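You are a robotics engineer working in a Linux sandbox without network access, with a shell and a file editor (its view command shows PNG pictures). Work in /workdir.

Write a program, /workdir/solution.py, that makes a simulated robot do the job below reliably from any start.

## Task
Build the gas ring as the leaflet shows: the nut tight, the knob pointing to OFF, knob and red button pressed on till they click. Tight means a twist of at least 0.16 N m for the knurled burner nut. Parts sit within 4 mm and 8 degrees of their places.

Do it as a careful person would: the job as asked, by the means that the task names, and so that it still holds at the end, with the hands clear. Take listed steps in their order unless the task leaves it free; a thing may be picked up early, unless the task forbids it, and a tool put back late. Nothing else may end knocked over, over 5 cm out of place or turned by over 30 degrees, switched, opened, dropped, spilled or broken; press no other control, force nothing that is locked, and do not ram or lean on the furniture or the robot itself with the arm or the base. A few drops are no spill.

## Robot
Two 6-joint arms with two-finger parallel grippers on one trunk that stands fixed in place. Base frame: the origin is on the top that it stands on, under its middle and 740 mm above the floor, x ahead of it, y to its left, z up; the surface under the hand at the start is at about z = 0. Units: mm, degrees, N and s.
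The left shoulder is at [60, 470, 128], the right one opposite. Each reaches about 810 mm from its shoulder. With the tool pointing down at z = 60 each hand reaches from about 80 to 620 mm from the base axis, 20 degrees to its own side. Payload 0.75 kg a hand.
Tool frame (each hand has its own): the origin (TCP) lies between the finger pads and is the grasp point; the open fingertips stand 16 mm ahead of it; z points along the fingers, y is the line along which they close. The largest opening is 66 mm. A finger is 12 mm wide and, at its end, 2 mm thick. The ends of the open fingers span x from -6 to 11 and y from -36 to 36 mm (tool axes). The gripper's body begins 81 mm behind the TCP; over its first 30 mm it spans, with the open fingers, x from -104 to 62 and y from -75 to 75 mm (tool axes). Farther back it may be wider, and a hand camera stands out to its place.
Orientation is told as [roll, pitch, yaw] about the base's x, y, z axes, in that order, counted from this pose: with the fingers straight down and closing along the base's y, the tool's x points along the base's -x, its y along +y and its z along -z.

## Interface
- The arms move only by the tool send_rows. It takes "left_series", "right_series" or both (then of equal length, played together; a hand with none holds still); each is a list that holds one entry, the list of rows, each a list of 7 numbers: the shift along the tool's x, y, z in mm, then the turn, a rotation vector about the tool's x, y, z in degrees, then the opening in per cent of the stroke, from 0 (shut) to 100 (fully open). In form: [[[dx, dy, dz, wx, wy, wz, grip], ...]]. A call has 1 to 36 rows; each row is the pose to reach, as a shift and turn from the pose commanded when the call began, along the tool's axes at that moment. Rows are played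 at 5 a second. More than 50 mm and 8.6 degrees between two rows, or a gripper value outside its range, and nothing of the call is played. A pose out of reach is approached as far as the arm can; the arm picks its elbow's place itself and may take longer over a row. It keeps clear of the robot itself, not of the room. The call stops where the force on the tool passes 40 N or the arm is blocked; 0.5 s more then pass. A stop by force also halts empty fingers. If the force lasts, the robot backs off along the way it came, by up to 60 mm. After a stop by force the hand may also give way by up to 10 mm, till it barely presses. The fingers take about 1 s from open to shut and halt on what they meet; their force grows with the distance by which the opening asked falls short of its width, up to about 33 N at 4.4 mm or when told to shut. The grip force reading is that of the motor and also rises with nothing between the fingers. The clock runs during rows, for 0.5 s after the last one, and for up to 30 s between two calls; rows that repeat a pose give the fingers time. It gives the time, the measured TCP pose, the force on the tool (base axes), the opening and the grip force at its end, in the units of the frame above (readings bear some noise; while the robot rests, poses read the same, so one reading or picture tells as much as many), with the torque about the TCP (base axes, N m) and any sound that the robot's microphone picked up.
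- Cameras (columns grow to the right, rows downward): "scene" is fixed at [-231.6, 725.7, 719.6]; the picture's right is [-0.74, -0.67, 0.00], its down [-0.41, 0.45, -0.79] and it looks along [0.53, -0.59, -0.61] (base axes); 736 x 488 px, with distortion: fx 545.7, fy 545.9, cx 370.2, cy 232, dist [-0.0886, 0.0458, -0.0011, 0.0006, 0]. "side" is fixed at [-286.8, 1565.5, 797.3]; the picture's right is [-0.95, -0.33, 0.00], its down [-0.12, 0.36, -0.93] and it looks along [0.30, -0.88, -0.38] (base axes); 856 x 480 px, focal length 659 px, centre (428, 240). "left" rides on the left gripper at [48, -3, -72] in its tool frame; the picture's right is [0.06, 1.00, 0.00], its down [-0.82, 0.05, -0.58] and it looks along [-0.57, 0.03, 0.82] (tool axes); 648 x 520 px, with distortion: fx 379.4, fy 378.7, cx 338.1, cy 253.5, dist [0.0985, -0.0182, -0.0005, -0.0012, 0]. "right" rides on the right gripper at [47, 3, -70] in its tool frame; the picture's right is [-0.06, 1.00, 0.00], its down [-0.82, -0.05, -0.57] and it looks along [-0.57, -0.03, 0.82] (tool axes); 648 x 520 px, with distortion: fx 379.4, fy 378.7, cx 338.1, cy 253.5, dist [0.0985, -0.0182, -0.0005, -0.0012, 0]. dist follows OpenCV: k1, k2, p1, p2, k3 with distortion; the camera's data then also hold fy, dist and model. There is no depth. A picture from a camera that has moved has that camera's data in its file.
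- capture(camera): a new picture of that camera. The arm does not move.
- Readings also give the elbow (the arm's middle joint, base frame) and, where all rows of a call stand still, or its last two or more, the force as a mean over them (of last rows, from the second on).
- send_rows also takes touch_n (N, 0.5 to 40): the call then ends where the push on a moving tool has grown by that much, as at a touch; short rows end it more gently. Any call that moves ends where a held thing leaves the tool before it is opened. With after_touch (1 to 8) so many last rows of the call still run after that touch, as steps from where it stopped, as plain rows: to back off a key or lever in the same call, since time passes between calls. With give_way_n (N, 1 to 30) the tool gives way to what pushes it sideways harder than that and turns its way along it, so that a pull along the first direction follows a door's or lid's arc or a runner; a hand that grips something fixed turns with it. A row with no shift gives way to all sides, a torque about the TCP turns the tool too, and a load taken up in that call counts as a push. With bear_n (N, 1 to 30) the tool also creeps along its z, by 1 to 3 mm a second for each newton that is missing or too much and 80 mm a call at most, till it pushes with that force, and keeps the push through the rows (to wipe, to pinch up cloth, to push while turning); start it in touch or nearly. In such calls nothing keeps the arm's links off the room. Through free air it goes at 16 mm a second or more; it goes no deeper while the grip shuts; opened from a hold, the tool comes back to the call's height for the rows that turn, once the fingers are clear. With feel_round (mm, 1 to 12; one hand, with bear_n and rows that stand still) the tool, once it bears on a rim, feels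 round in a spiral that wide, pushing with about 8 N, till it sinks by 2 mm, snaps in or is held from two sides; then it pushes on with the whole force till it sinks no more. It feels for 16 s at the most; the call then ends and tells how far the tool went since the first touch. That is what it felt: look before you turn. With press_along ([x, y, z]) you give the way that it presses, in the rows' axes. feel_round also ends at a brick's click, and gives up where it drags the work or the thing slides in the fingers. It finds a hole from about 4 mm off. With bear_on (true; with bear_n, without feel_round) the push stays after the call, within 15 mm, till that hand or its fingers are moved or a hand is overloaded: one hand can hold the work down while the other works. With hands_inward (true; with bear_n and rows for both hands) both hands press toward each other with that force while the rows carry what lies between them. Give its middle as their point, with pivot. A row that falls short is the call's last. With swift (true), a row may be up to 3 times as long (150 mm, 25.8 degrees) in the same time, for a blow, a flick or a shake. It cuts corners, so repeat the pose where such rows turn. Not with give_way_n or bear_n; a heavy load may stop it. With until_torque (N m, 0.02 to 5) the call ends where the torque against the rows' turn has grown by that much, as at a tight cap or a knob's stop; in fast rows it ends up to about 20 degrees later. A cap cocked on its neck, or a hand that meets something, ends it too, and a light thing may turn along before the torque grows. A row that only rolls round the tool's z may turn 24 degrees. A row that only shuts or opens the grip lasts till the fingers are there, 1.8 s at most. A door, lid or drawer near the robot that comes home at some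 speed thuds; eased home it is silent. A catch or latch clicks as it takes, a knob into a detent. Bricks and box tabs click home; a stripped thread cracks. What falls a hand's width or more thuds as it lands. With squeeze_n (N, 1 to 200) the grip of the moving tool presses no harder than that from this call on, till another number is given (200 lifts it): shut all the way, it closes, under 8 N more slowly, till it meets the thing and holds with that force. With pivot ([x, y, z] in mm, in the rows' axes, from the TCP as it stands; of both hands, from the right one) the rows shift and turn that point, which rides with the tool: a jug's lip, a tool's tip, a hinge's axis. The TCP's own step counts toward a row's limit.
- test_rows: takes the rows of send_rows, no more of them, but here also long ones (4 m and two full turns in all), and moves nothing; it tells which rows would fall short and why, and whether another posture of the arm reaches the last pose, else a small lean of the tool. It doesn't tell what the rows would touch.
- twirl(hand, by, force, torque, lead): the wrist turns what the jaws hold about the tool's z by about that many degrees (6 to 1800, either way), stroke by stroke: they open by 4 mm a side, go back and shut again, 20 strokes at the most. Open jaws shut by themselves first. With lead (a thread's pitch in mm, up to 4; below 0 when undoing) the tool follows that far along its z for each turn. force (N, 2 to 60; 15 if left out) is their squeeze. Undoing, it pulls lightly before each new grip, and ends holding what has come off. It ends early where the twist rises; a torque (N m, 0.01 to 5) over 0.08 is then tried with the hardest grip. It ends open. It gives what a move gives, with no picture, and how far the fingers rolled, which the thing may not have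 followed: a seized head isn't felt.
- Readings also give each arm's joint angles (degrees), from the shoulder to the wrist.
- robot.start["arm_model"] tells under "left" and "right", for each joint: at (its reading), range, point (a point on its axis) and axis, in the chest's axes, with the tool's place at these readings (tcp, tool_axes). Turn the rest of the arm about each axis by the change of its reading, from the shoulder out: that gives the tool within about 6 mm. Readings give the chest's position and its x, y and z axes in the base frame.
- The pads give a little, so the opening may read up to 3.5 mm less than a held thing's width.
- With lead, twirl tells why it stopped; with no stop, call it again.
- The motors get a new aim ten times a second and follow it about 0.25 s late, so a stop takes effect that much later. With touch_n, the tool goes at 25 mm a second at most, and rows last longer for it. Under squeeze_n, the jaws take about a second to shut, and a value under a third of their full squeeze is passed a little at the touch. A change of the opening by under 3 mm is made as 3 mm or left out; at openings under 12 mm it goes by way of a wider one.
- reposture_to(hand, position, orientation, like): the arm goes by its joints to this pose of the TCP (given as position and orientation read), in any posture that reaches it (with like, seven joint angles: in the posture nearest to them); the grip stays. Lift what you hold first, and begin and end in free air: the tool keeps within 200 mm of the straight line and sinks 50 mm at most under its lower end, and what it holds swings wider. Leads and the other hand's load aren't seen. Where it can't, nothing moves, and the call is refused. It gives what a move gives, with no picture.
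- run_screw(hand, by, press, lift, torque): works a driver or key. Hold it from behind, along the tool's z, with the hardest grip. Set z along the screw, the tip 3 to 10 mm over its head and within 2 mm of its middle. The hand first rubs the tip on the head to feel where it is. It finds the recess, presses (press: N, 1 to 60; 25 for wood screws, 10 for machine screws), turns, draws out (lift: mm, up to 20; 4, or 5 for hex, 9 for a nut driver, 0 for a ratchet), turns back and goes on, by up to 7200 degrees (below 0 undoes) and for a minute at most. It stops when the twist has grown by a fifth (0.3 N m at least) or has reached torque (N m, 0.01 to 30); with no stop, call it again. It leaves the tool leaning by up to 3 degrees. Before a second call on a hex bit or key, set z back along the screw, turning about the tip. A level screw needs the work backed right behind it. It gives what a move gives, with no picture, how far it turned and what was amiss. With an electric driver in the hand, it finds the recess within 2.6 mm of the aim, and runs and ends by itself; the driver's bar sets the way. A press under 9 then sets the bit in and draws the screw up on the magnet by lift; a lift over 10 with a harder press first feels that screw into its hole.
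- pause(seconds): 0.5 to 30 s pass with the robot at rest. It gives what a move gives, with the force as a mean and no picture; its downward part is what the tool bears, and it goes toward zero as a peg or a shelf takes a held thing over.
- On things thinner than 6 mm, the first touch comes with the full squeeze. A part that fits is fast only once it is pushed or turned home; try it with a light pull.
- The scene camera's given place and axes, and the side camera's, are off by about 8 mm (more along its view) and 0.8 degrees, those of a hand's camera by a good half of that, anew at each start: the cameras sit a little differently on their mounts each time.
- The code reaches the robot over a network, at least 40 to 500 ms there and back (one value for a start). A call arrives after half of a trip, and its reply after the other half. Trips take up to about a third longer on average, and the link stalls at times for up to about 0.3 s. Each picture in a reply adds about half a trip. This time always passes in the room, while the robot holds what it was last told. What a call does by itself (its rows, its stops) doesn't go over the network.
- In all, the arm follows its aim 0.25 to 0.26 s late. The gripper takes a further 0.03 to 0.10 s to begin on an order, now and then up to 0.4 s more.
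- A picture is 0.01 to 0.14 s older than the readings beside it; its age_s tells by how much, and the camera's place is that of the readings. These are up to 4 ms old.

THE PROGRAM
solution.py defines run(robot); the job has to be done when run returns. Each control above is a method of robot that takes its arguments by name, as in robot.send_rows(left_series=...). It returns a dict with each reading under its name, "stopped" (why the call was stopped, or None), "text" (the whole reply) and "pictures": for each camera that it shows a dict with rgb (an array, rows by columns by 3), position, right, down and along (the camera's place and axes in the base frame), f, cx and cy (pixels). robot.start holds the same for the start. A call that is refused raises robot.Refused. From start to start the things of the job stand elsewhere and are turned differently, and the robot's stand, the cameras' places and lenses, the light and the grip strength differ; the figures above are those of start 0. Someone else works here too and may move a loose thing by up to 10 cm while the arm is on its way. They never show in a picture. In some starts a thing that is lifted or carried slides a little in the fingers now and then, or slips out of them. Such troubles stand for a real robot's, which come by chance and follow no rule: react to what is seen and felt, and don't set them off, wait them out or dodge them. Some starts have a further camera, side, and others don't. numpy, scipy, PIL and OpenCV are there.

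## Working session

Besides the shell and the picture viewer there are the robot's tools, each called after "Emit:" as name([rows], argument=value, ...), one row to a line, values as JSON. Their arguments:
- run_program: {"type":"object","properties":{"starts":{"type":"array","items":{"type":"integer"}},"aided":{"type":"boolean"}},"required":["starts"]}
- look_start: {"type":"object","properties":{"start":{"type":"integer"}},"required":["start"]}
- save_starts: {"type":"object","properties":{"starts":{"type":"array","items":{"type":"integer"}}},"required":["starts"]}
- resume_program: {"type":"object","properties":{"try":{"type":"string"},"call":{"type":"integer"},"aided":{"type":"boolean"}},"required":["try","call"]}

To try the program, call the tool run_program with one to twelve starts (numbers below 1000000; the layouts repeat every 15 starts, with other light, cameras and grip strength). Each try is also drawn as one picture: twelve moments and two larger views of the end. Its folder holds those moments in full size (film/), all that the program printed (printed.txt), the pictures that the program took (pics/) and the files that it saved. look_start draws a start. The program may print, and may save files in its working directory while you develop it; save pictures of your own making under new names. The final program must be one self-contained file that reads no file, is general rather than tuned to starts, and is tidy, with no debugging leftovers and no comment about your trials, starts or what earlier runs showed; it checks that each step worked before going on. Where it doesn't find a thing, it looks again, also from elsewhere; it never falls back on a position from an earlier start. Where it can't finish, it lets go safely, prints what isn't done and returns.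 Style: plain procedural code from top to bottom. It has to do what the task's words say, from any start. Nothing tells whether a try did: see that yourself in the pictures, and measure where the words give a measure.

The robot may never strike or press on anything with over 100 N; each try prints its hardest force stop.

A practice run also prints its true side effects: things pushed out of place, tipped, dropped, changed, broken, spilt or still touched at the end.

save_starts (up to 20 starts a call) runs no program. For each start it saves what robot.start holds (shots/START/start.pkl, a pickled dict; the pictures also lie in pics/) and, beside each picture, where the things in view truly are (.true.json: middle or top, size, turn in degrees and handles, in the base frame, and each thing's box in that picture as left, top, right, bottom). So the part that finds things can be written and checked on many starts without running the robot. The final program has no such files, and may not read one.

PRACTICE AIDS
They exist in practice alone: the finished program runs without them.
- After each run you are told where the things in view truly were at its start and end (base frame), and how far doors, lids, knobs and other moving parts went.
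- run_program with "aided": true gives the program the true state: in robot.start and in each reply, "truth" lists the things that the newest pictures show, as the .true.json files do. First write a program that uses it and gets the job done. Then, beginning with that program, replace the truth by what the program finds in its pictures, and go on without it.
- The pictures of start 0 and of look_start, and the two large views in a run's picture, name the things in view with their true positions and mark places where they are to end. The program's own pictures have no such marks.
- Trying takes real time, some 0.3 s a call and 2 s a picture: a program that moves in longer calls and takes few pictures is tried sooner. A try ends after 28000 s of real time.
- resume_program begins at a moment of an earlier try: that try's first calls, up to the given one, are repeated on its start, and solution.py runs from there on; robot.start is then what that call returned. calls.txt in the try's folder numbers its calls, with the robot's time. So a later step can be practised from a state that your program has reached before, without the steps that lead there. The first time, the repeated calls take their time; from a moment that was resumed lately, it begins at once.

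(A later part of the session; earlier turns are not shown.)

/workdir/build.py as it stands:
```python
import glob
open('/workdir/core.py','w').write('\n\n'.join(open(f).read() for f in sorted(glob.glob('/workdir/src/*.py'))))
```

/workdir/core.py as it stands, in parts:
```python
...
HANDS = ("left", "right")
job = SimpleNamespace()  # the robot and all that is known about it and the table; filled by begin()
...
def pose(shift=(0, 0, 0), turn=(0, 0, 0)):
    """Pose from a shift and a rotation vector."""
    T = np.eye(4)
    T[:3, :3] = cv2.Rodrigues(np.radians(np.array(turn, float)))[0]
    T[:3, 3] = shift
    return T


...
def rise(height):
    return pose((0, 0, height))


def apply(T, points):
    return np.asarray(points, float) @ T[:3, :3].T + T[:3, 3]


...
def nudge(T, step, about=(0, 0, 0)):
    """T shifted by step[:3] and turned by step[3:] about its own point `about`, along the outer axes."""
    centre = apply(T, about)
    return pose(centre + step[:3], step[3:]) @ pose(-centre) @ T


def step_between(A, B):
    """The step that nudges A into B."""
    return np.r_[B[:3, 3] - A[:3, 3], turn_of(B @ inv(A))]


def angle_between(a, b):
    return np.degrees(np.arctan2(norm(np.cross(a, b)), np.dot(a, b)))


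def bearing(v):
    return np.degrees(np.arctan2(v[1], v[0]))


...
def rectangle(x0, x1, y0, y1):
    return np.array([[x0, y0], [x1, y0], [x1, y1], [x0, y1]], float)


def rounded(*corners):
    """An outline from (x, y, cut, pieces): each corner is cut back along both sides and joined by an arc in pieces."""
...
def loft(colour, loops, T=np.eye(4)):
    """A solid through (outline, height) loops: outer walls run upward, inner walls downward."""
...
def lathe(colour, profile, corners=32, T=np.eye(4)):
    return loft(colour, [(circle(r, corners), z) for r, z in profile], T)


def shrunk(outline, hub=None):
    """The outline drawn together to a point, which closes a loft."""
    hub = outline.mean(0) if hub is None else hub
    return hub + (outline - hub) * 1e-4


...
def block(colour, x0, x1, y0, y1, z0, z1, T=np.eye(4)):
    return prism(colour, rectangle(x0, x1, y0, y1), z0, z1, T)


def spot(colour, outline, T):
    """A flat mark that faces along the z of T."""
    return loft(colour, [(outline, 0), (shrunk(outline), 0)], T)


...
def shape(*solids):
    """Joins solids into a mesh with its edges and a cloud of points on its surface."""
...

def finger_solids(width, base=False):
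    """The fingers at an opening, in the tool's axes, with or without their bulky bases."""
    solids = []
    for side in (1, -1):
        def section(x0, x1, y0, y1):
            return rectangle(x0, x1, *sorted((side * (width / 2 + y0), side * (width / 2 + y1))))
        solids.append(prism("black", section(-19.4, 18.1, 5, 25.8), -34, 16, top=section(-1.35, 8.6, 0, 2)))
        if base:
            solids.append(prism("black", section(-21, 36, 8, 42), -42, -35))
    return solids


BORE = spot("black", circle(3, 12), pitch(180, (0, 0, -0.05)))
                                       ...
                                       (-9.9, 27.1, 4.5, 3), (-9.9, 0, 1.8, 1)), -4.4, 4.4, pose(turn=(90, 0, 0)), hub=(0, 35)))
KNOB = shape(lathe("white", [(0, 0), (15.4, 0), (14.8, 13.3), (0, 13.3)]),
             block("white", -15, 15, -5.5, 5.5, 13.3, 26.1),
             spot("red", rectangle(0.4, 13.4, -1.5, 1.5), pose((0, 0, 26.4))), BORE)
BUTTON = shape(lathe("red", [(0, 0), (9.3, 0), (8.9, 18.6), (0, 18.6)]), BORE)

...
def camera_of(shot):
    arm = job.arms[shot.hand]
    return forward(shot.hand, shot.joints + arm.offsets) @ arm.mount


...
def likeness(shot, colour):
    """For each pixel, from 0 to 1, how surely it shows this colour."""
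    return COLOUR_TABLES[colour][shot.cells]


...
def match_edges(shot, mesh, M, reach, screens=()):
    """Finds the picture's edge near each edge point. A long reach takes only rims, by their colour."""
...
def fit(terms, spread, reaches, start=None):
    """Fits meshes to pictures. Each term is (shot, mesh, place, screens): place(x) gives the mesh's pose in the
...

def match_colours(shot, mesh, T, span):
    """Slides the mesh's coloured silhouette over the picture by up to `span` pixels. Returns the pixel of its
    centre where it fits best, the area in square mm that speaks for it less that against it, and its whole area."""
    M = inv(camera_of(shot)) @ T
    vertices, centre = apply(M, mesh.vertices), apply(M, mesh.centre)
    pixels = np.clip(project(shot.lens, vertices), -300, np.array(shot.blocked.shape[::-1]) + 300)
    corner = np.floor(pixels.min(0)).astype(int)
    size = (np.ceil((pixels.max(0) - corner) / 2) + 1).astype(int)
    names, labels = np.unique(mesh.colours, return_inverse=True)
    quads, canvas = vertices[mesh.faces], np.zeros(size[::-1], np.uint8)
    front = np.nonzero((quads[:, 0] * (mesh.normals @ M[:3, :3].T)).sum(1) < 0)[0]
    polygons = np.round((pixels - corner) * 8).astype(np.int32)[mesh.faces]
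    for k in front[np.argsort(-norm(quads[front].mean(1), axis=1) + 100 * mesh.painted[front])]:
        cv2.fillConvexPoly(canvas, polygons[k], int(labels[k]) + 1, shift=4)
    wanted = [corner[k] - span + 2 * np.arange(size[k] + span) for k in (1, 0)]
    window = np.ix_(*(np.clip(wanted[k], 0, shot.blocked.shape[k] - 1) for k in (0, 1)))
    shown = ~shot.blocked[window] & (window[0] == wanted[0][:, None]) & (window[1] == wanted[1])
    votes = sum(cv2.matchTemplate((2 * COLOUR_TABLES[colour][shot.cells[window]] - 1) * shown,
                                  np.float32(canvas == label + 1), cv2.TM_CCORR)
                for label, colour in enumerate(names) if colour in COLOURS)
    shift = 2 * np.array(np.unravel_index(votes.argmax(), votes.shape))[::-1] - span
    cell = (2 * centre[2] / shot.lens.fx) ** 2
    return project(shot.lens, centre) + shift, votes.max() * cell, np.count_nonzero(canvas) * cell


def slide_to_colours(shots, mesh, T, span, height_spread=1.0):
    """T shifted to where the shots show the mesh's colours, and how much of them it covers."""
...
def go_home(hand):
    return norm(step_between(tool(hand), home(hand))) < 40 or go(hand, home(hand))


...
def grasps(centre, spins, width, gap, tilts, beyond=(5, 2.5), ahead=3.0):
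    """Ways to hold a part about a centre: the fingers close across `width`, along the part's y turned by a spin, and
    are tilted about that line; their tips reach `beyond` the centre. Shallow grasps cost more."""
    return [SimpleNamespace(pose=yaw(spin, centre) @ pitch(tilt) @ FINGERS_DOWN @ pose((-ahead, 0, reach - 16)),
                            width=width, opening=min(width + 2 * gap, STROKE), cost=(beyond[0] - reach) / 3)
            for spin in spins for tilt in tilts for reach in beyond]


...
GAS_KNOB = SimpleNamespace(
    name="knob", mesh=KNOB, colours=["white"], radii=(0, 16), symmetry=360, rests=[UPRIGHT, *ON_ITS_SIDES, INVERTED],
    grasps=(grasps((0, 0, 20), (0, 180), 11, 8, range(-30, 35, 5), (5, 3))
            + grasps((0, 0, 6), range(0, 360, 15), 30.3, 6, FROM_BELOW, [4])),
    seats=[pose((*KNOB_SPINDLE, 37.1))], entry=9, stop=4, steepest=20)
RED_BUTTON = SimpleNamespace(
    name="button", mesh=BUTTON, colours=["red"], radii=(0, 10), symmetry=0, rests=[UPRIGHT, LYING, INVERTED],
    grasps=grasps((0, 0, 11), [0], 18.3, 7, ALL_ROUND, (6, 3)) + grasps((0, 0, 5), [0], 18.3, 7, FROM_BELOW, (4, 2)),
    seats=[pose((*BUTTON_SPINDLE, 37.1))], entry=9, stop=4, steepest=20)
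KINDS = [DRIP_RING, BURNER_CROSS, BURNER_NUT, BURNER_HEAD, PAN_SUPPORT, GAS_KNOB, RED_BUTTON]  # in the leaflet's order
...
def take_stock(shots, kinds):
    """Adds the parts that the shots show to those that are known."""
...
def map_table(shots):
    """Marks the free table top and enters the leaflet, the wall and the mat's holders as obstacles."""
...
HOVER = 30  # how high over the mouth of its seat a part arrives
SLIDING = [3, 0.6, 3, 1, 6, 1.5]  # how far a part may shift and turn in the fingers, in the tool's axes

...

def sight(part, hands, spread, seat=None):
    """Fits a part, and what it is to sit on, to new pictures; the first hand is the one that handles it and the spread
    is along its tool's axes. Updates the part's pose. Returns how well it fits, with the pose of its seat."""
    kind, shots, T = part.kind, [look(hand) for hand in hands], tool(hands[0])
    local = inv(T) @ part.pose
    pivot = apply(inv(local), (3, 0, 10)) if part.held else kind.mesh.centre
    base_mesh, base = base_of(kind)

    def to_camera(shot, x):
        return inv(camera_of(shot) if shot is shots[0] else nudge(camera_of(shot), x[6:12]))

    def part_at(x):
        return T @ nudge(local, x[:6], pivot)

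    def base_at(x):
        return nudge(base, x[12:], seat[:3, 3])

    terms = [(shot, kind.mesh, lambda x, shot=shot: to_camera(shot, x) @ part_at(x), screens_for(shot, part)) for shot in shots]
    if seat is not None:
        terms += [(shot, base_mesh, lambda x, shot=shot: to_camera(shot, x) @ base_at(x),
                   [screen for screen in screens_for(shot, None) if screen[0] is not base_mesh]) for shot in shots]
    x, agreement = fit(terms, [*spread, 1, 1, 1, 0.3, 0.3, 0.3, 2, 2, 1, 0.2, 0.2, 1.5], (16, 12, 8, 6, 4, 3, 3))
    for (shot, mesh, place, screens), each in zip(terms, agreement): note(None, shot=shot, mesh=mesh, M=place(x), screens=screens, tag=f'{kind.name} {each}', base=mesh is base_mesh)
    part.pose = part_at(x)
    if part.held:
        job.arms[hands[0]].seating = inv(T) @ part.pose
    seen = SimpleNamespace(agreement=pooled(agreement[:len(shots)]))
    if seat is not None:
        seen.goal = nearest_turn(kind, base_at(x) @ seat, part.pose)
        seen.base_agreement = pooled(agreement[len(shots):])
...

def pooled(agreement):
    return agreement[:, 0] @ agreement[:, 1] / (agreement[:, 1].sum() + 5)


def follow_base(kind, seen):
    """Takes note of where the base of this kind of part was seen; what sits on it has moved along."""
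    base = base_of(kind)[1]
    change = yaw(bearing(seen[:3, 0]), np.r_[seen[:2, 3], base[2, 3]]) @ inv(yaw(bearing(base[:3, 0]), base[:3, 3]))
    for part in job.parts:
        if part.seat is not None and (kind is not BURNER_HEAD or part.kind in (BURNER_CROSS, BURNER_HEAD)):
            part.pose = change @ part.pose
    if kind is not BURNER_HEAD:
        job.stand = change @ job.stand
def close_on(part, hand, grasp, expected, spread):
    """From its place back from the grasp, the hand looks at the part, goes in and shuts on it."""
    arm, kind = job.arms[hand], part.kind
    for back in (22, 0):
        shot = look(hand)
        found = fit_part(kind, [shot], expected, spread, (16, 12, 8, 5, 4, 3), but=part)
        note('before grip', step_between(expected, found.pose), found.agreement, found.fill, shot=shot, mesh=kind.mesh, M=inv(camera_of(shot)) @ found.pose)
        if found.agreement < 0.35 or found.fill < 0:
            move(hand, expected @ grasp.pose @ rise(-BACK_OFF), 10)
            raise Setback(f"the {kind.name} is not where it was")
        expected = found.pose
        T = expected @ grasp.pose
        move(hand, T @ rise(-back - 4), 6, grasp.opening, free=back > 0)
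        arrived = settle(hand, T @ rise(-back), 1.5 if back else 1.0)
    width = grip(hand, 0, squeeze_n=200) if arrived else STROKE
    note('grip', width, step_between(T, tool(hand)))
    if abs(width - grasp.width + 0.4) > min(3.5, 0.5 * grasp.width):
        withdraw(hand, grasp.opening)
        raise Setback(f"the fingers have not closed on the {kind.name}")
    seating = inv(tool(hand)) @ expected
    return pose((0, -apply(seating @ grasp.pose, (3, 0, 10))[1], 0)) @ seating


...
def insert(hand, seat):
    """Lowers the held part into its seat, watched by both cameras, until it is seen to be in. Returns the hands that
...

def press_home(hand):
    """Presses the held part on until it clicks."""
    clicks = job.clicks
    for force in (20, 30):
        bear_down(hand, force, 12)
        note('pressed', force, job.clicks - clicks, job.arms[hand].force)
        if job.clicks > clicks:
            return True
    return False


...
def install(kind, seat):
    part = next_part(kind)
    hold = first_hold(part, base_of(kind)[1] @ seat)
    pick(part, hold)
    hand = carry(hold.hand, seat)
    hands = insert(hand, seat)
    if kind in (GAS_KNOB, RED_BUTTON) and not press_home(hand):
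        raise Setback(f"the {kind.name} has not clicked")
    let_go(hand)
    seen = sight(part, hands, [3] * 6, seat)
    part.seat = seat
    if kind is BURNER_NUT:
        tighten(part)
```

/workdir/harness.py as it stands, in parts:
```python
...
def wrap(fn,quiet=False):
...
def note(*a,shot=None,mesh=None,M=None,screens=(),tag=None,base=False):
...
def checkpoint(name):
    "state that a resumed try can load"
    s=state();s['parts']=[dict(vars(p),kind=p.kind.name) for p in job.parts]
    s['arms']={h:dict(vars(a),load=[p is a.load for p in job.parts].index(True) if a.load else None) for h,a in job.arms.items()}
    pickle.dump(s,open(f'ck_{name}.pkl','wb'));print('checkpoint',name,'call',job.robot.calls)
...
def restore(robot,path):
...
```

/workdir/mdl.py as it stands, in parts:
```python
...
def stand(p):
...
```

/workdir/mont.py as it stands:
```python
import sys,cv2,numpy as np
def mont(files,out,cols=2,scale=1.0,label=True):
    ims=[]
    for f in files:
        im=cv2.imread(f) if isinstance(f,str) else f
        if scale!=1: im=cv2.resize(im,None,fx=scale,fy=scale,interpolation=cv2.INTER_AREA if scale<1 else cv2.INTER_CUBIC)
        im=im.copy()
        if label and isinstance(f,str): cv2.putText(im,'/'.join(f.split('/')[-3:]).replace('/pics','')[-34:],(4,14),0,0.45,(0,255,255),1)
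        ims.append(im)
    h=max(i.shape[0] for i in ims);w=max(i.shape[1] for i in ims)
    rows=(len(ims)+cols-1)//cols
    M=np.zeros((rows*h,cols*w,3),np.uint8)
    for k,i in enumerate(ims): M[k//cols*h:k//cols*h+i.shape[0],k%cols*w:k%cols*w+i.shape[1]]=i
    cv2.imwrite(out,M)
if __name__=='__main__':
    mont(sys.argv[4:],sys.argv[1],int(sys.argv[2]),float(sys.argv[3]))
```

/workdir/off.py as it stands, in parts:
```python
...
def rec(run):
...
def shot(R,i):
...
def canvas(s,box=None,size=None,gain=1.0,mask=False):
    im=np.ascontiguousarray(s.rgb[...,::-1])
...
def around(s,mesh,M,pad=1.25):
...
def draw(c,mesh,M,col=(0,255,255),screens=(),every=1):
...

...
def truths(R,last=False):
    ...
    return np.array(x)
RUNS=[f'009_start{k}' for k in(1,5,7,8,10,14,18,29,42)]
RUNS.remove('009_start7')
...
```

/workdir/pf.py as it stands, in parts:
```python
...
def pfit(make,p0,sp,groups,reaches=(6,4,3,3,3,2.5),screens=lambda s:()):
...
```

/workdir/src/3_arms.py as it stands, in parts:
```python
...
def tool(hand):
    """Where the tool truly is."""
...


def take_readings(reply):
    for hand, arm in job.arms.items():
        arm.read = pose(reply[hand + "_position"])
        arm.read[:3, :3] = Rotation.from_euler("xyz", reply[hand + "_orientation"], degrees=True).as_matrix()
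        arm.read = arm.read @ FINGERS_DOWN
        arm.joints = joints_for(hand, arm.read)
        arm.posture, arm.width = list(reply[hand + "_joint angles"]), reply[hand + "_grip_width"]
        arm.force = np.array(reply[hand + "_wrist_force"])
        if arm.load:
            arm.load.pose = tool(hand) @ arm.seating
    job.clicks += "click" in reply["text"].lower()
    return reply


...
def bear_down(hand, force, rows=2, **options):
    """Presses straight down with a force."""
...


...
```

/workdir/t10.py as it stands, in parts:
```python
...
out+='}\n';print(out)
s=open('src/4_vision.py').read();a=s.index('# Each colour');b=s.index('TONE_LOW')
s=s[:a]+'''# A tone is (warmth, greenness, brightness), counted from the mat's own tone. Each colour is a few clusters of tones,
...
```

View /workdir/v/a.png

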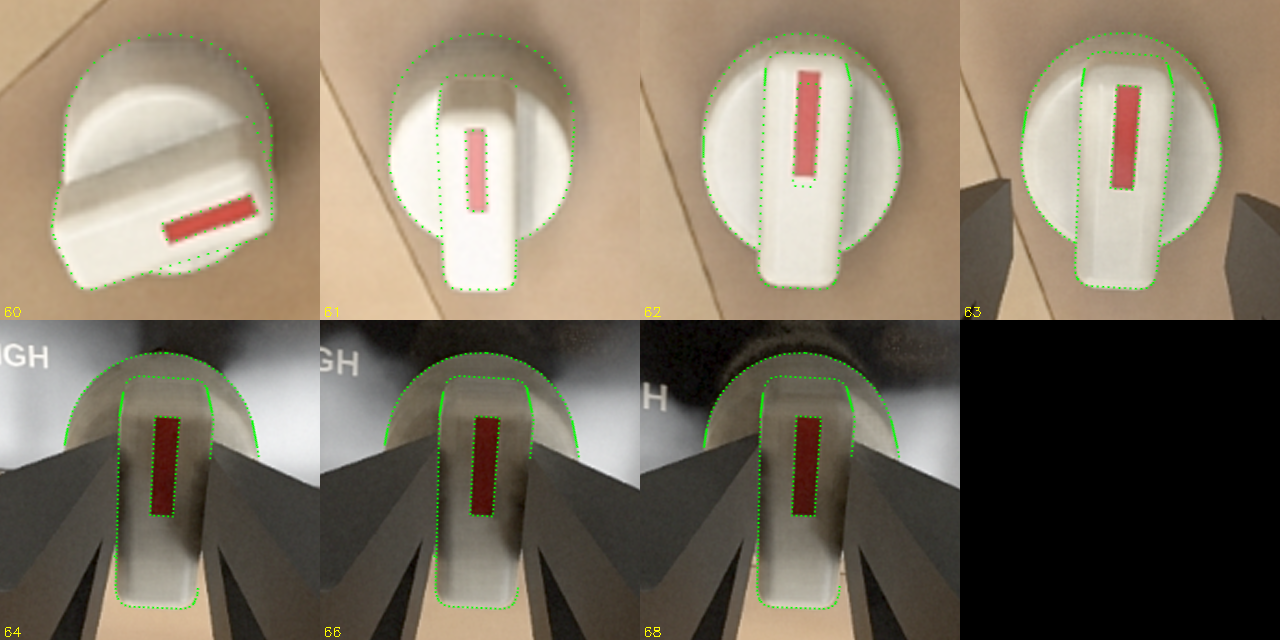

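```bash
cd /workdir; export OMP_NUM_THREADS=1; grep -rhoi "heard: [a-z ,]*" runs/*/log.txt runs/*/printed.txt | sort | uniq -c; python - <<'E'
import re
def sub(f,a,b):
    s=open(f).read();assert s.count(a)==1,(f,a,s.count(a));open(f,'w').write(s.replace(a,b))
sub('src/2_shapes.py','''KNOB = shape(lathe("white", [(0, 0), (15.4, 0), (14.8, 13.3), (0, 13.3)]),
             block("white", -15, 15, -5.5, 5.5, 13.3, 26.1),
             spot("red", rectangle(0.4, 13.4, -1.5, 1.5), pose((0, 0, 26.4))), BORE)
''','''KNOB = shape(*knob_solids(), BORE)
''')
sub('src/2_shapes.py','''def finger_solids(''','''def knob_solids():
    """The knob with its mark toward +x."""
    bar = [(rounded(*[(x, y, 2.1 - inset, 3) for x, y in rectangle(inset - 14.8, 14.8 - inset, inset - 5.8, 5.8 - inset)]), z)
           for inset, z in rounded((0, 12, 0, 0), (0, 26.1, 2, 3), (2, 26.1, 0, 0))[:-1]]
    return [lathe("white", rounded((0, 0, 0, 0), (15.4, 0, 0, 0), (14.7, 13.6, 1.5, 3), (0, 13.6, 0, 0))),
            loft("white", bar + [(shrunk(bar[0][0]), 26.1)]),
            spot("red", rectangle(0.5, 13.5, -1.5, 1.5), rise(26.4))]


def finger_solids(''')
sub('src/3_arms.py','''job.clicks += "click" in reply["text"].lower()''','''job.clicks += any(sound in str(reply.get("heard")) for sound in ("click", "snap"))''')
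sub('src/4_vision.py','''def match_colours(''','''def pooled(agreement):
    """The share of edge points that agree, over several terms of a fit."""
    return agreement[:, 0] @ agreement[:, 1] / (agreement[:, 1].sum() + 5)


def fit_near_or_far(terms, spread):
    """The better of two fits: one that trusts the expected poses, and one that first seeks the rims by their colour."""
    return max((fit(terms, spread, reaches) for reaches in [(6, 5, 4, 3, 3), (16, 12, 8, 6, 4, 3, 3)]),
               key=lambda found: found[1][:, 0] @ np.sqrt(found[1][:, 1]))


def match_colours(''')
sub('src/9_handling.py','''def pooled(agreement):
    return agreement[:, 0] @ agreement[:, 1] / (agreement[:, 1].sum() + 5)


''','')
sub('src/9_handling.py','''x, agreement = fit(terms, [*spread, 1, 1, 1, 0.3, 0.3, 0.3, 2, 2, 1, 0.2, 0.2, 1.5], (16, 12, 8, 6, 4, 3, 3))''','''x, agreement = fit_near_or_far(terms, [*spread, 1, 1, 1, 0.3, 0.3, 0.3, 2, 2, 1, 0.2, 0.2, 1.5])''')
sub('src/9_handling.py','''    local = inv(T) @ part.pose
''','''    local = squared(inv(T) @ part.pose, job.arms[hands[0]].grasp) if part.held else inv(T) @ part.pose
''')
sub('src/9_handling.py','''    seating = inv(tool(hand)) @ expected
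    return pose((0, -apply(seating @ grasp.pose, (3, 0, 10))[1], 0)) @ seating
''','''    return squared(inv(tool(hand)) @ expected, grasp)
''')
sub('src/9_handling.py','''def sight(part''','''def squared(seating, grasp):
    """A part's pose in the tool's axes once the fingers have centred it and pressed it square."""
    slide = step_between(pose(PADS), seating @ grasp.pose @ pose(PADS))
    return nudge(pose(PADS), slide * (1, 0, 1, 0, 1, 0)) @ inv(grasp.pose @ pose(PADS))


def sight(part''')
sub('src/9_handling.py','''apply(inv(local), (3, 0, 10))''','''apply(inv(local), PADS)''')
sub('src/9_handling.py','''SLIDING = [3, 0.6, 3, 1, 6, 1.5]''','''PADS = (3, 0, 10)  # where the fingers press, in the tool's axes
SLIDING = [3, 0.6, 3, 1, 6, 0.8]''')
sub('src/9_handling.py','''def press_home(hand):
    """Presses the held part on until it clicks."""
    clicks = job.clicks
    for force in (20, 30):
        bear_down(hand, force, 12)
        note('pressed', force, job.clicks - clicks, job.arms[hand].force)
        if job.clicks > clicks:
            return True
    return False
''','''def press_home(hand, clicks):
    """Presses the held part on until more than so many clicks have been heard."""
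    for force in (18, 26, 33):
        if job.clicks == clicks:
            bear_down(hand, force, 12)
            note('pressed', force, job.clicks - clicks, job.arms[hand].force)
    return job.clicks > clicks
''')
sub('src/a_run.py','''    hands = insert(hand, seat)
    if kind in (GAS_KNOB, RED_BUTTON) and not press_home(hand):''','''    clicks = job.clicks
    hands = insert(hand, seat)
    if kind in (GAS_KNOB, RED_BUTTON) and not press_home(hand, clicks):''')
sub('src/7_parts.py','grasps((0, 0, 20), (0, 180), 11, 8,','grasps((0, 0, 20), (0, 180), 11.4, 8,')
E
python build.py; cat > solution.py <<'E'
import sys,os; sys.path.insert(0,'/workdir')
from harness import *
from core import *
def main(robot):
    restore(robot,'025_start2/ck_supports')
    install(GAS_KNOB,GAS_KNOB.seats[0]);checkpoint('knob')
    install(RED_BUTTON,RED_BUTTON.seats[0])
    for h in HANDS: go_home(h)
run=wrap(main,True)
E
python -c "import core"; tail -3 runs/025_start2/calls.txt
```

```text
      1 heard: snap
756 1223.8 s capture
757 1227.3 s send_rows
758 1230.3 s send_rows
```

Emit:
resume_program(try="025_start2", call=715, aided=true)

```text
start 2: the program ran to its end; ended at 1324 s after 106 calls; force stops 0; side effects: none; picture: runs/026_start2/film.png
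truly, at the start (base frame, mm): gas ring stand middle [302.0, 20.0, 48.0], turned -90.0 degrees; steel drip ring middle [342.0, 285.0, 21.0], turned -90.0 degrees; burner cross middle [177.0, -168.0, 18.0], turned 68.0 degrees; burner head middle [191.0, -400.0, 17.0], turned -58.0 degrees; burner head middle [262.0, -275.0, 25.0], turned -90.0 degrees; burner head middle [147.0, -286.0, 17.0], turned -8.0 degrees; burner head middle [446.0, -403.0, 17.0], turned -122.0 degrees; pan support middle [388.0, -160.0, 28.0], turned 0.0 degrees; pan support middle [388.0, -218.0, 29.0], turned 0.0 degrees; pan support middle [388.0, -276.0, 29.0], turned 0.0 degrees; pan support middle [388.0, -334.0, 29.0], turned 0.0 degrees; knurled burner nut middle [172.0, 189.0, 16.0], turned 87.0 degrees; gas knob middle [81.0, 304.0, 13.0], turned -20.0 degrees; igniter button middle [189.0, 282.0, 18.0], turned -90.0 degrees; green parts board middle [307.0, 20.0, 14.0], turned -90.0 degrees; gas ring leaflet middle [577.0, 26.0, 133.0], turned -91.0 degrees
truly, at the end (base frame, mm): gas ring stand middle [302.0, 20.0, 48.0], turned -90.0 degrees; steel drip ring middle [329.0, 22.0, 70.0], turned 19.0 degrees; burner cross middle [329.0, 20.0, 54.0], turned -3.0 degrees; burner head middle [366.0, 19.0, 69.0], turned 56.0 degrees; burner head middle [331.0, 58.0, 69.0], turned 63.0 degrees; burner head middle [291.0, 23.0, 69.0], turned 149.0 degrees; burner head middle [327.0, -18.0, 69.0], turned -35.0 degrees; pan support middle [393.0, 83.0, 86.0], turned 45.0 degrees; pan support middle [266.0, 84.0, 86.0], turned 135.0 degrees; pan support middle [266.0, -43.0, 86.0], turned -135.0 degrees; pan support middle [393.0, -42.0, 86.0], turned -45.0 degrees; knurled burner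 nut middle [329.0, 20.0, 72.0], turned 138.0 degrees; gas knob middle [187.0, 20.0, 58.0], turned -91.0 degrees; igniter button middle [187.0, -33.0, 55.0], turned -29.0 degrees
cpu 11 calls 106 shots 24
```

```bash
cd /workdir; cut -c1-200 runs/026_start2/log.txt
```

```text
[2] renewed right [-0.2 -0.5 -2.5 0.1 1.8 0.4] 1166.50
[12]#0 inspect knob [ 89.4 305.5 3.3] 0.48 0.70 0.46
[12]#1 inspect knob [ 89.4 305.5 3.3] 0.48 0.70 0.46
[13] plan direct left 0.15 5.32
[16]#2 before grip [ 0.6 -0.7 -2. 0.1 -0. -0.6] 0.85 0.77
[19]#3 before grip [ 0.04 0.23 0.52 -0.35 0.21 0.06] 0.90 0.75
[22] grip 10.90 [ 0.2 0.74 0.11 0.13 -0.21 0.19]
[31] sight [4, 5] [-0.8 -0.03 0.71 0.26 0.57 -0.24] [0.55 0.65 0.08] [-0.2 1.2 1.3 -0.1 0.1 0.1] [0.97 0.93 0.71 0.77] [264 85 215 307] miss [-3.2 -1.2 27.8 1.5 0. -0.2]
      truth 184 19 86 yaw -90.0 tilt 2 | mine [183.5  19.5  87.4] -0.3 1.5
[35] sight [6, 7] [ 0.16 -0.02 -0.28 0.34 -0.25 -0.28] [0.77 0.43 0.18] [ 0.3 0.2 1.7 -0.2 0.5 -0.1] [0.98 0.87 0.51 0.84] [266 85 183 311] miss [-0.8 -1.3 19.6 -0.1 0. -0.1]
      truth 187 20 78 yaw -90.0 tilt 1 | mine [186.3  19.9  79.6] -0.3 0.6
[38] over [-0.1 -0.7 11.3 -0.2 0. 0.1] F [-1.6 4.1 -0.6] w 10.90
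[39] mouth [ 1.1 -0.7 9.3 -0.4 -0.1 -0.2] F [-1.1 -0.2 17.7] w 10.90
   [40 send_rows] the left tool went since the first touch: [-0.8, 0.4, -8.2] | stopped in row 2 (left hand): it sank and bears again, or is held from two sides
[40] felt [ 0.5 -0.5 1.2 -0.7 -0.2 -0.5] F [-0.5 0.6 6.4] w 10.90
[42] sight [8, 9] [-0.72 -0.02 0.99 0.83 0.85 -0.31] [ 0.3 1.3 -0.2] [-0.8 -0.4 1.2 0.1 0.1 0.3] [0.84 0.93 0.52 0.7 ] [263 83 189 276] miss [ 1.4 0.2 0.7 -0.4 -0.6 -0.7]
      truth 188 21 59 yaw -90.0 tilt 1 | mine [187.   21.   60.1] -0.5 0.6
[43] pressed 18 0 [-2. 6.7 20.2]
   [44 send_rows] heard: snap
[44] pressed 26 1 [-3.5 12.6 28.6]
[50] sight [10, 11] [ 0.2 -0.1 -1. 1.3 -0.2 1.1] [ 0.53 0.56 -0.1 ] [ 1. -0.2 1.3 -0. -0.1 -0.1] [0.89 0.93 0.6 0.77] [247 108 295 309] miss [ 0. 0.2 -0.3 -0.3 -0.7 -1.6]
      truth 187 20 58 yaw -91.0 tilt 0 | mine [186.6  20.8  59.3] -1.6 0.8
checkpoint knob call 50
[54] renewed left [-0. -1.9 -1.4 -0.1 1.8 0.1] 1246.30
[61]#12 inspect button [197.4 283.5 7.9] 2.17 0.94 0.76
[61]#13 inspect button [197.4 283.5 7.9] 2.17 0.94 0.76
[61] plan direct left 0.02 2.17
[64]#14 before grip [ 0.06 -0.71 -0.44 -0.36 -0.7 -0.14] 0.84 0.83
[67]#15 before grip [-0.2 0. 0.7 -1.1 -0.6 0.1] 0.92 0.85
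[71] grip 17.60 [ 0.4 -0.4 -1.1 -0.1 0.1 0.1]
[81] sight [16, 17] [-1. -0. 1.1 0.2 3.6 0. ] [ 0.73 0.41 -0.75] [ 0.37 -0.07 0.57 -0.06 0.18 0.09] [0.78 1. 0.67 0.81] [123 32 237 382] miss [-1. 0.6 28.6 1. 3.7 -0. ]
      truth 187 -33 84 yaw -32.0 tilt 1 | mine [186.9 -32.7  83.5] 0.4 4.0
[84] sight [18, 19] [-0.36 -0.04 0.95 -0.19 0.52 -0.04] [ 0.71 0.49 -0.68] [ 0.17 0.08 0.51 -0.06 0.07 -0.02] [0.88 0.71 0.67 0.76] [124 31 254 384] miss [-0.6 -0. 17.1 0.6 0.7 -0. ]
      truth 186 -34 73 yaw -32.0 tilt 4 | mine [186.8 -33.2  72. ] 0.2 1.0
[89] over [ 0.7 -0.2 12.2 -0.3 -0.2 0.1] F [ 2.1 -10.5 1. ] w 17.60
[90] mouth [ 0.7 -0.3 7.5 -0.2 0.1 -0.2] F [ 0.8 -1.1 12.6] w 17.40
   [91 send_rows] the left tool went since the first touch: [-0.5, 0.4, -9.6] | heard: snap | stopped in row 2 (left hand): it sank and bears again, or is held from two sides
[91] felt [ 0. 0.3 -2.1 0.1 0.3 -0.3] F [-0.7 -1.2 5.1] w 17.20
[93] sight [20, 21] [ 0.3 -0.1 -1.7 -0.8 3.1 0.1] [ 0.59 0.52 -0.51] [-0.24 -0.06 0.69 -0.07 -0.04 -0.02] [0.77 0.93 0.75 0.72] [115 27 243 349] miss [-0.8 0.5 -0.6 0.8 3.4 -0. ]
      truth 187 -33 55 yaw -29.0 tilt 0 | mine [186.8 -32.8  54.4] -0.2 3.5
[99] sight [22, 23] [ 0.4 -0. -0.6 0.9 -1.5 0.9] [ 0.53 0.35 -0.3 ] [-0.2 0. 1.1 -0. 0. 0. ] [0.87 0.97 0.66 0.79] [115 74 510 394] miss [-0.8 0.4 -0.5 -0.1 1.9 0. ]
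      truth 187 -33 55 yaw -29.0 tilt 0 | mine [186.3 -32.8  55. ] -1.2 1.9
[100] renewed left [ 0.1 -1.4 -0.3 -0. 0.1 0.1] 1311.80
```

```bash
cd /workdir; export OMP_NUM_THREADS=1; cat > t19.py <<'E'
from pf import *
R=rec('026');st=pose((328.7,20,8))
def make(p):
    r0,r1,h,c=p
    return shape(lathe("red",rounded((0,0,0,0),(r0,0,0,0),(r1,h,c,3),(0,h,0,0))),BORE)
p0=[9.3,9,18.6,1.5]
groups=[]
for ids in ((12,),(13,),(14,),(15,),(16,),(17,),(18,),(19,),(20,),(21,),(22,),(23,)):
    ss=[shot(R,i) for i in ids];t=[t for t in ss[0].truth if t['name']=='igniter button'][0]
    T=pose(apply(job.stand@inv(st),np.add(t['centre'],(0,0,0)))-BUTTON.centre)
    T,_=slide_to_colours(ss,BUTTON,T,6)
    groups.append((T,ss))
p,Ts=pfit(make,p0,[.3,.3,.5,1],groups,(6,5,4,3,3,3,2.5))
mesh=make(p);out=[]
for T,(T0,ss) in zip(Ts,groups):
    for s in ss:
        M=inv(camera_of(s))@T;c=canvas(s,around(s,mesh,M,1.5),300,1.5);draw(c,mesh,M,(0,255,0));out.append(c.im)
        e=match_edges(s,mesh,M,3);print(s.n,step_between(T0,T),round(np.mean(e.found&(abs(e.offsets)<1.2)),2))
mont(out,'v/a.png',4)
E
python t19.py
```

```text
p [ 9.38  8.89 18.64  0.74] mad 0.15001235438328447 883
12 [-0.81  0.32  1.71 -0.12 -3.48 -5.17] 1.0
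13 [ 0.07 -0.48 -2.32  2.02  0.25  2.49] 1.0
14 [ 0.05  0.67 -0.04  0.49 -0.63 -1.25] 1.0
15 [ 0.13  0.3   0.56 -0.03 -0.97 -1.49] 1.0
16 [-0.61  0.1   1.94  1.3  -2.6  -0.47] 0.91
17 [-0.32  0.02  0.45  2.71 -2.14 -0.22] 0.69
18 [ 1.12 -0.07 -4.15 -3.04 14.25 -5.31] 0.79
19 [ 0.8  -1.62  1.61  1.64 -7.09 -0.2 ] 0.66
20 [ 0.23 -0.05  0.22 -0.83  1.57  0.28] 0.89
21 [-0.13  1.31 -0.44  3.83 -8.78  1.64] 0.66
22 [-1.16 -0.19  4.34 -0.07 -2.24  2.97] 1.0
23 [-0.24  0.16 -0.5   1.19  1.15 -0.17] 1.0
```

View /workdir/v/a.png

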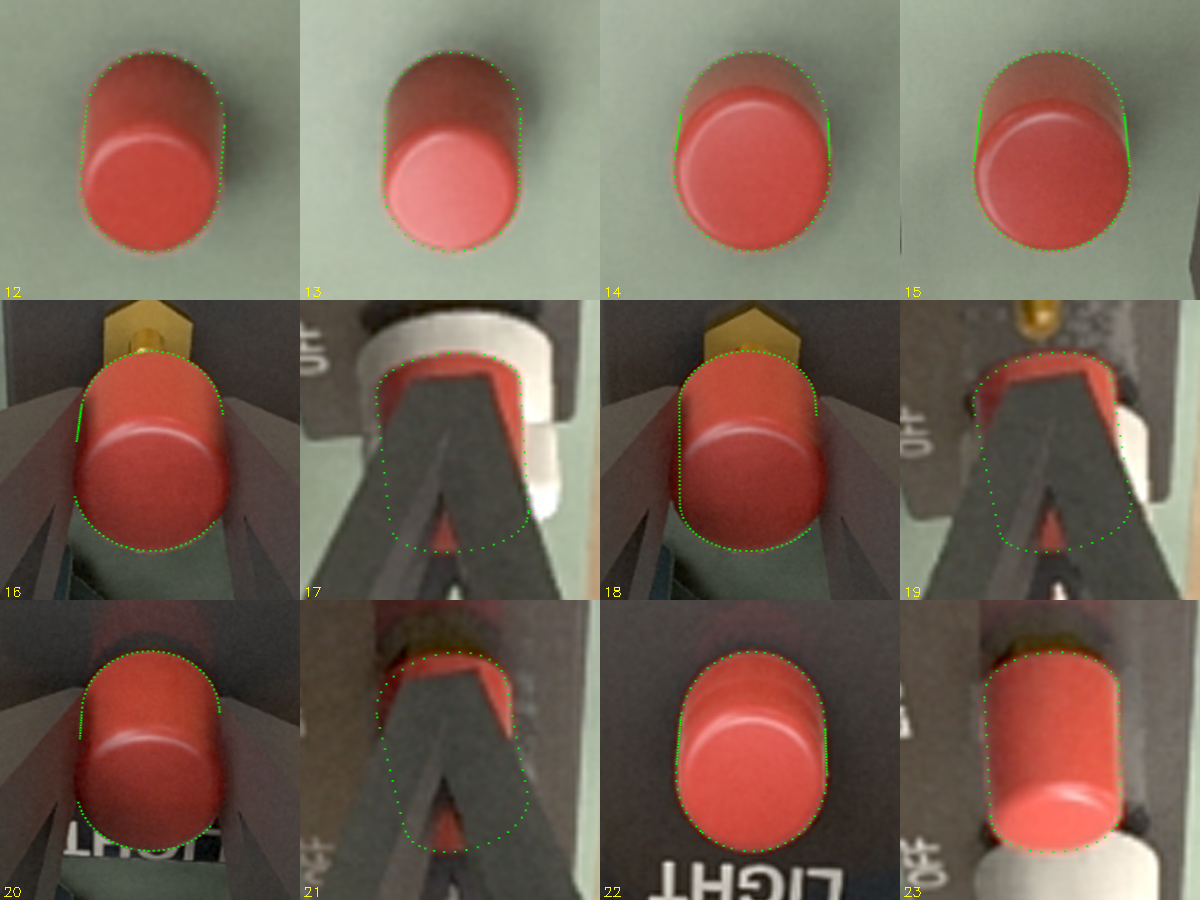

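```bash
cd /workdir; export OMP_NUM_THREADS=1; sed -i 's/^BUTTON = .*/BUTTON = shape(lathe("red", rounded((0, 0, 0, 0), (9.4, 0, 0, 0), (8.9, 18.6, 1, 3), (0, 18.6, 0, 0))), BORE)/' src/2_shapes.py; python build.py; cat t13.py; ls runs/009_start*/rec.pkl; time python t13.py 2>&1 | cut -c1-170 | head -150
```

```text
from off import *
import time
def report(R,parts):
    out=[];th=[t for t in truths(R) if t['name'].split()[-1] in [k.name.split()[-1] for k in KINDS]];used=set()
    for p in parts:
        c=apply(p.pose,p.kind.mesh.centre);o=[(norm(world(t['centre'])-c),j) for j,t in enumerate(th) if t['name'].endswith(p.kind.name)];d,j=min(o);t=th[j];tl=angle_between(p.pose[:3,2],(0,0,1))
        dy=(bearing(p.pose[:3,0])-t['yaw']+45)%90-45 if p.kind.symmetry else 0
        if d<15: used.add(j)
        if d>5 or abs(tl-t['tilt'])>7 or abs(dy)>5 or p.found.agreement<0.5 or p.found.fill<0.35: out.append(f"{p.kind.name}{c.round()} d{d:.0f} tilt{tl:.0f}/{t['tilt']} dy{dy:.0f} a{p.found.agreement:.2f} f{p.found.fill:.2f}")
    return out,[(t['name'],t['centre']) for j,t in enumerate(th) if j not in used]
if __name__=='__main__':
  for run in RUNS:
    R=rec(run);S=[shot(R,i) for i in range(2,28)];job.parts=[];t=time.time();job.leaflet=0;map_table(S);take_stock(S)
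    print(run,round(time.time()-t),np.hstack(job.leaflet).round() if job.leaflet else None,[t['centre'] for t in truths(R) if 'leaf' in t['name']],*report(R,job.parts))
runs/009_start1/rec.pkl
runs/009_start10/rec.pkl
runs/009_start14/rec.pkl
runs/009_start18/rec.pkl
runs/009_start29/rec.pkl
runs/009_start42/rec.pkl
runs/009_start5/rec.pkl
runs/009_start8/rec.pkl
Traceback (most recent call last):
  File "/workdir/t13.py", line 13, in <module>
    R=rec(run);S=[shot(R,i) for i in range(2,28)];job.parts=[];t=time.time();job.leaflet=0;map_table(S);take_stock(S)
                                                                                                        ~~~~~~~~~~^^^
TypeError: take_stock() missing 1 required positional argument: 'kinds'
real	0m5.268s
user	0m4.926s
sys	0m0.318s
```

```bash
cd /workdir; export OMP_NUM_THREADS=1; cat > t13.py <<'E'
from off import *
import time,sys
world=lambda p:apply(job.mat@pose((-307,-20,-8)),p)
def report(R,parts):
    out=[];th=[t for t in truths(R) if t['name'].split()[-1] in [k.name.split()[-1] for k in KINDS]];used=set()
    for p in parts:
        c=apply(p.pose,p.kind.mesh.centre);o=[(norm(world(t['centre'])-c),j) for j,t in enumerate(th) if t['name'].endswith(p.kind.name)];d,j=min(o);t=th[j];tl=angle_between(p.pose[:3,2],(0,0,1))
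        dy=(bearing(p.pose[:3,0])-t['yaw']+45)%90-45 if p.kind.symmetry else 0
        if d<15: used.add(j)
        if d>5 or abs(tl-t['tilt'])>7 or abs(dy)>5 or p.found.agreement<0.5 or p.found.fill<0.3: out.append(f"{p.kind.name}{c.round()} d{d:.0f} tilt{tl:.0f}/{t['tilt']} dy{dy:.0f} a{p.found.agreement:.2f} f{p.found.fill:.2f}")
    return out,[(t['name'],t['centre']) for j,t in enumerate(th) if j not in used]
RUNS=[f'009_start{k}' for k in(1,5,8,10,14,18,29,42)]
if __name__=='__main__':
  for run in ([f'009_start{k}' for k in sys.argv[1:]] or RUNS):
    R=rec(run);S=[shot(R,i) for i in range(2,28)];job.parts=[];t=time.time()
    for a in job.arms.values(): a.load=None
    map_table(S);take_stock(S,KINDS)
    o,m=report(R,job.parts);print(run,round(time.time()-t),'s');print('   '+'\n   '.join(o));print('   MISSED',m)
E
(python t13.py 1 5 8 10 > v/o1.txt 2>&1 & python t13.py 14 18 29 42 > v/o2.txt 2>&1; wait); cat v/o1.txt v/o2.txt | cut -c1-250
```

```text
009_start1 20 s
   drip ring[343. 288.  22.] d2 tilt1/0 dy0 a0.74 f0.27
   head[ 313. -340.   26.] d2 tilt2/0 dy0 a0.90 f0.16
   head[ 520. -261.   16.] d2 tilt179/180 dy0 a0.78 f0.24
   support[ -51. -435.   -0.] d459 tilt96/3 dy7 a0.44 f0.65
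   support[-56. 426.  31.] d736 tilt3/3 dy34 a0.53 f0.67
   support[ -18. -490.   20.] d441 tilt2/3 dy30 a0.46 f0.68
   MISSED [('pan support', [388.0, -160.0, 28.0]), ('pan support', [388.0, -218.0, 29.0]), ('pan support', [388.0, -276.0, 29.0]), ('pan support', [388.0, -334.0, 29.0])]
009_start5 21 s
   head[ 242. -190.   26.] d1 tilt1/0 dy0 a0.89 f0.25
   head[ 123. -325.   27.] d10 tilt5/0 dy0 a0.64 f0.41
   head[ 139. -158.    8.] d7 tilt1/90 dy0 a0.66 f0.29
   support[  -1. -411.    5.] d406 tilt5/3 dy-4 a0.42 f0.19
   support[ -42. -478.    4.] d462 tilt90/3 dy-32 a0.66 f0.25
   MISSED [('steel drip ring', [342.0, 285.0, 21.0]), ('pan support', [388.0, -160.0, 28.0]), ('pan support', [388.0, -218.0, 29.0]), ('pan support', [388.0, -276.0, 29.0]), ('pan support', [388.0, -334.0, 29.0]), ('igniter button', [299.0, 151.0, 18
009_start8 21 s
   drip ring[335. 285.  23.] d2 tilt1/0 dy0 a0.72 f0.23
   head[ 288. -382.   27.] d3 tilt2/0 dy0 a0.89 f0.19
   support[ 384. -277.   26.] d3 tilt1/3 dy1 a0.76 f0.18
   support[-85. 449.  23.] d769 tilt5/3 dy27 a0.45 f0.79
   MISSED [('pan support', [388.0, -160.0, 28.0]), ('pan support', [388.0, -218.0, 29.0]), ('pan support', [388.0, -334.0, 29.0])]
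009_start10 19 s
   drip ring[348. 283.  22.] d2 tilt1/0 dy0 a0.67 f0.26
   support[ -77. -456.    2.] d482 tilt90/3 dy5 a0.64 f0.77
   support[-57. 445.  26.] d755 tilt3/3 dy18 a0.51 f0.67
   support[  -6. -385.   14.] d398 tilt4/3 dy-24 a0.47 f0.60
   MISSED [('pan support', [388.0, -160.0, 28.0]), ('pan support', [388.0, -218.0, 29.0]), ('pan support', [388.0, -276.0, 29.0]), ('pan support', [388.0, -334.0, 29.0])]
009_start14 22 s
   drip ring[340. 288.  22.] d2 tilt1/0 dy0 a0.68 f0.30
   head[ 107. -317.   19.] d2 tilt2/0 dy0 a0.82 f0.28
   head[ 21. 627.  20.] d941 tilt90/0 dy0 a0.41 f0.86
   support[-32. 497.  22.] d778 tilt2/4 dy-16 a0.40 f0.55
   support[-57. 424.  22.] d733 tilt6/4 dy-38 a0.44 f0.55
   support[ -66. -460.    1.] d474 tilt89/3 dy6 a0.50 f0.72
   knob[493. 178.  16.] d456 tilt89/0 dy-27 a0.45 f0.68
   MISSED [('burner head', [347.0, -438.0, 17.0]), ('pan support', [388.0, -160.0, 28.0]), ('pan support', [388.0, -218.0, 29.0]), ('pan support', [388.0, -276.0, 29.0]), ('pan support', [388.0, -334.0, 29.0]), ('knurled burner nut', [190.0, 174.0, 1
009_start18 20 s
   support[ 386. -276.   30.] d2 tilt3/3 dy0 a0.93 f0.15
   support[ -67. -435.   -1.] d466 tilt97/3 dy7 a0.48 f0.61
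   support[ -63. -458.   19.] d467 tilt2/3 dy-18 a0.43 f0.54
   MISSED [('steel drip ring', [309.0, 362.0, 21.0]), ('pan support', [388.0, -160.0, 28.0]), ('pan support', [388.0, -218.0, 29.0]), ('pan support', [388.0, -334.0, 29.0])]
009_start29 17 s
   head[ 199. -298.   26.] d2 tilt2/0 dy0 a0.66 f0.26
   head[ 12. 631.  24.] d946 tilt90/0 dy0 a0.44 f0.73
   head[ 106. -318.   27.] d10 tilt5/0 dy0 a0.46 f0.20
   knob[-110.  550.   23.] d295 tilt1/0 dy21 a0.44 f0.56
   MISSED [('steel drip ring', [342.0, 285.0, 21.0]), ('burner head', [347.0, -438.0, 17.0]), ('pan support', [388.0, -160.0, 28.0]), ('pan support', [388.0, -218.0, 29.0]), ('pan support', [388.0, -276.0, 29.0]), ('pan support', [388.0, -334.0, 29.0
009_start42 23 s
   drip ring[337. 378.  22.] d2 tilt0/0 dy0 a0.68 f0.23
   head[ 106. -286.   17.] d1 tilt1/0 dy0 a0.95 f0.22
   support[   1. -429.    2.] d399 tilt90/3 dy22 a0.41 f0.67
   support[-30. 588.  21.] d856 tilt86/3 dy25 a0.52 f0.79
   support[ -64. -457.    0.] d469 tilt92/3 dy-19 a0.44 f0.68
   support[ 385. -217.   26.] d3 tilt3/3 dy0 a0.84 f0.16
   MISSED [('pan support', [388.0, -160.0, 28.0]), ('pan support', [388.0, -276.0, 29.0]), ('pan support', [388.0, -334.0, 29.0])]
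```

```bash
cd /workdir; export OMP_NUM_THREADS=1; cat > t20.py <<'E'
from off import *
R=rec(sys.argv[1]);out=[]
for i in map(int,sys.argv[2:]):
    s=shot(R,i);L=lambda c:likeness(s,c)
    out+=[canvas(s,size=430).im,cv2.resize((255*np.dstack([L('steel'),L('grey'),L('black')])).astype(np.uint8),(430,345)),cv2.resize((255*np.dstack([L('blue'),L('mat'),L('wood')])).astype(np.uint8),(430,345))]
    print(i,s.hand,s.tone)
mont(out,'v/a.png',3)
E
python t20.py 009_start1 10 23 24 26
```

```text
10 left [0.11 0.17 4.68]
23 right [0.07 0.17 4.83]
24 right [0.07 0.17 4.83]
26 right [0.07 0.17 4.83]
```

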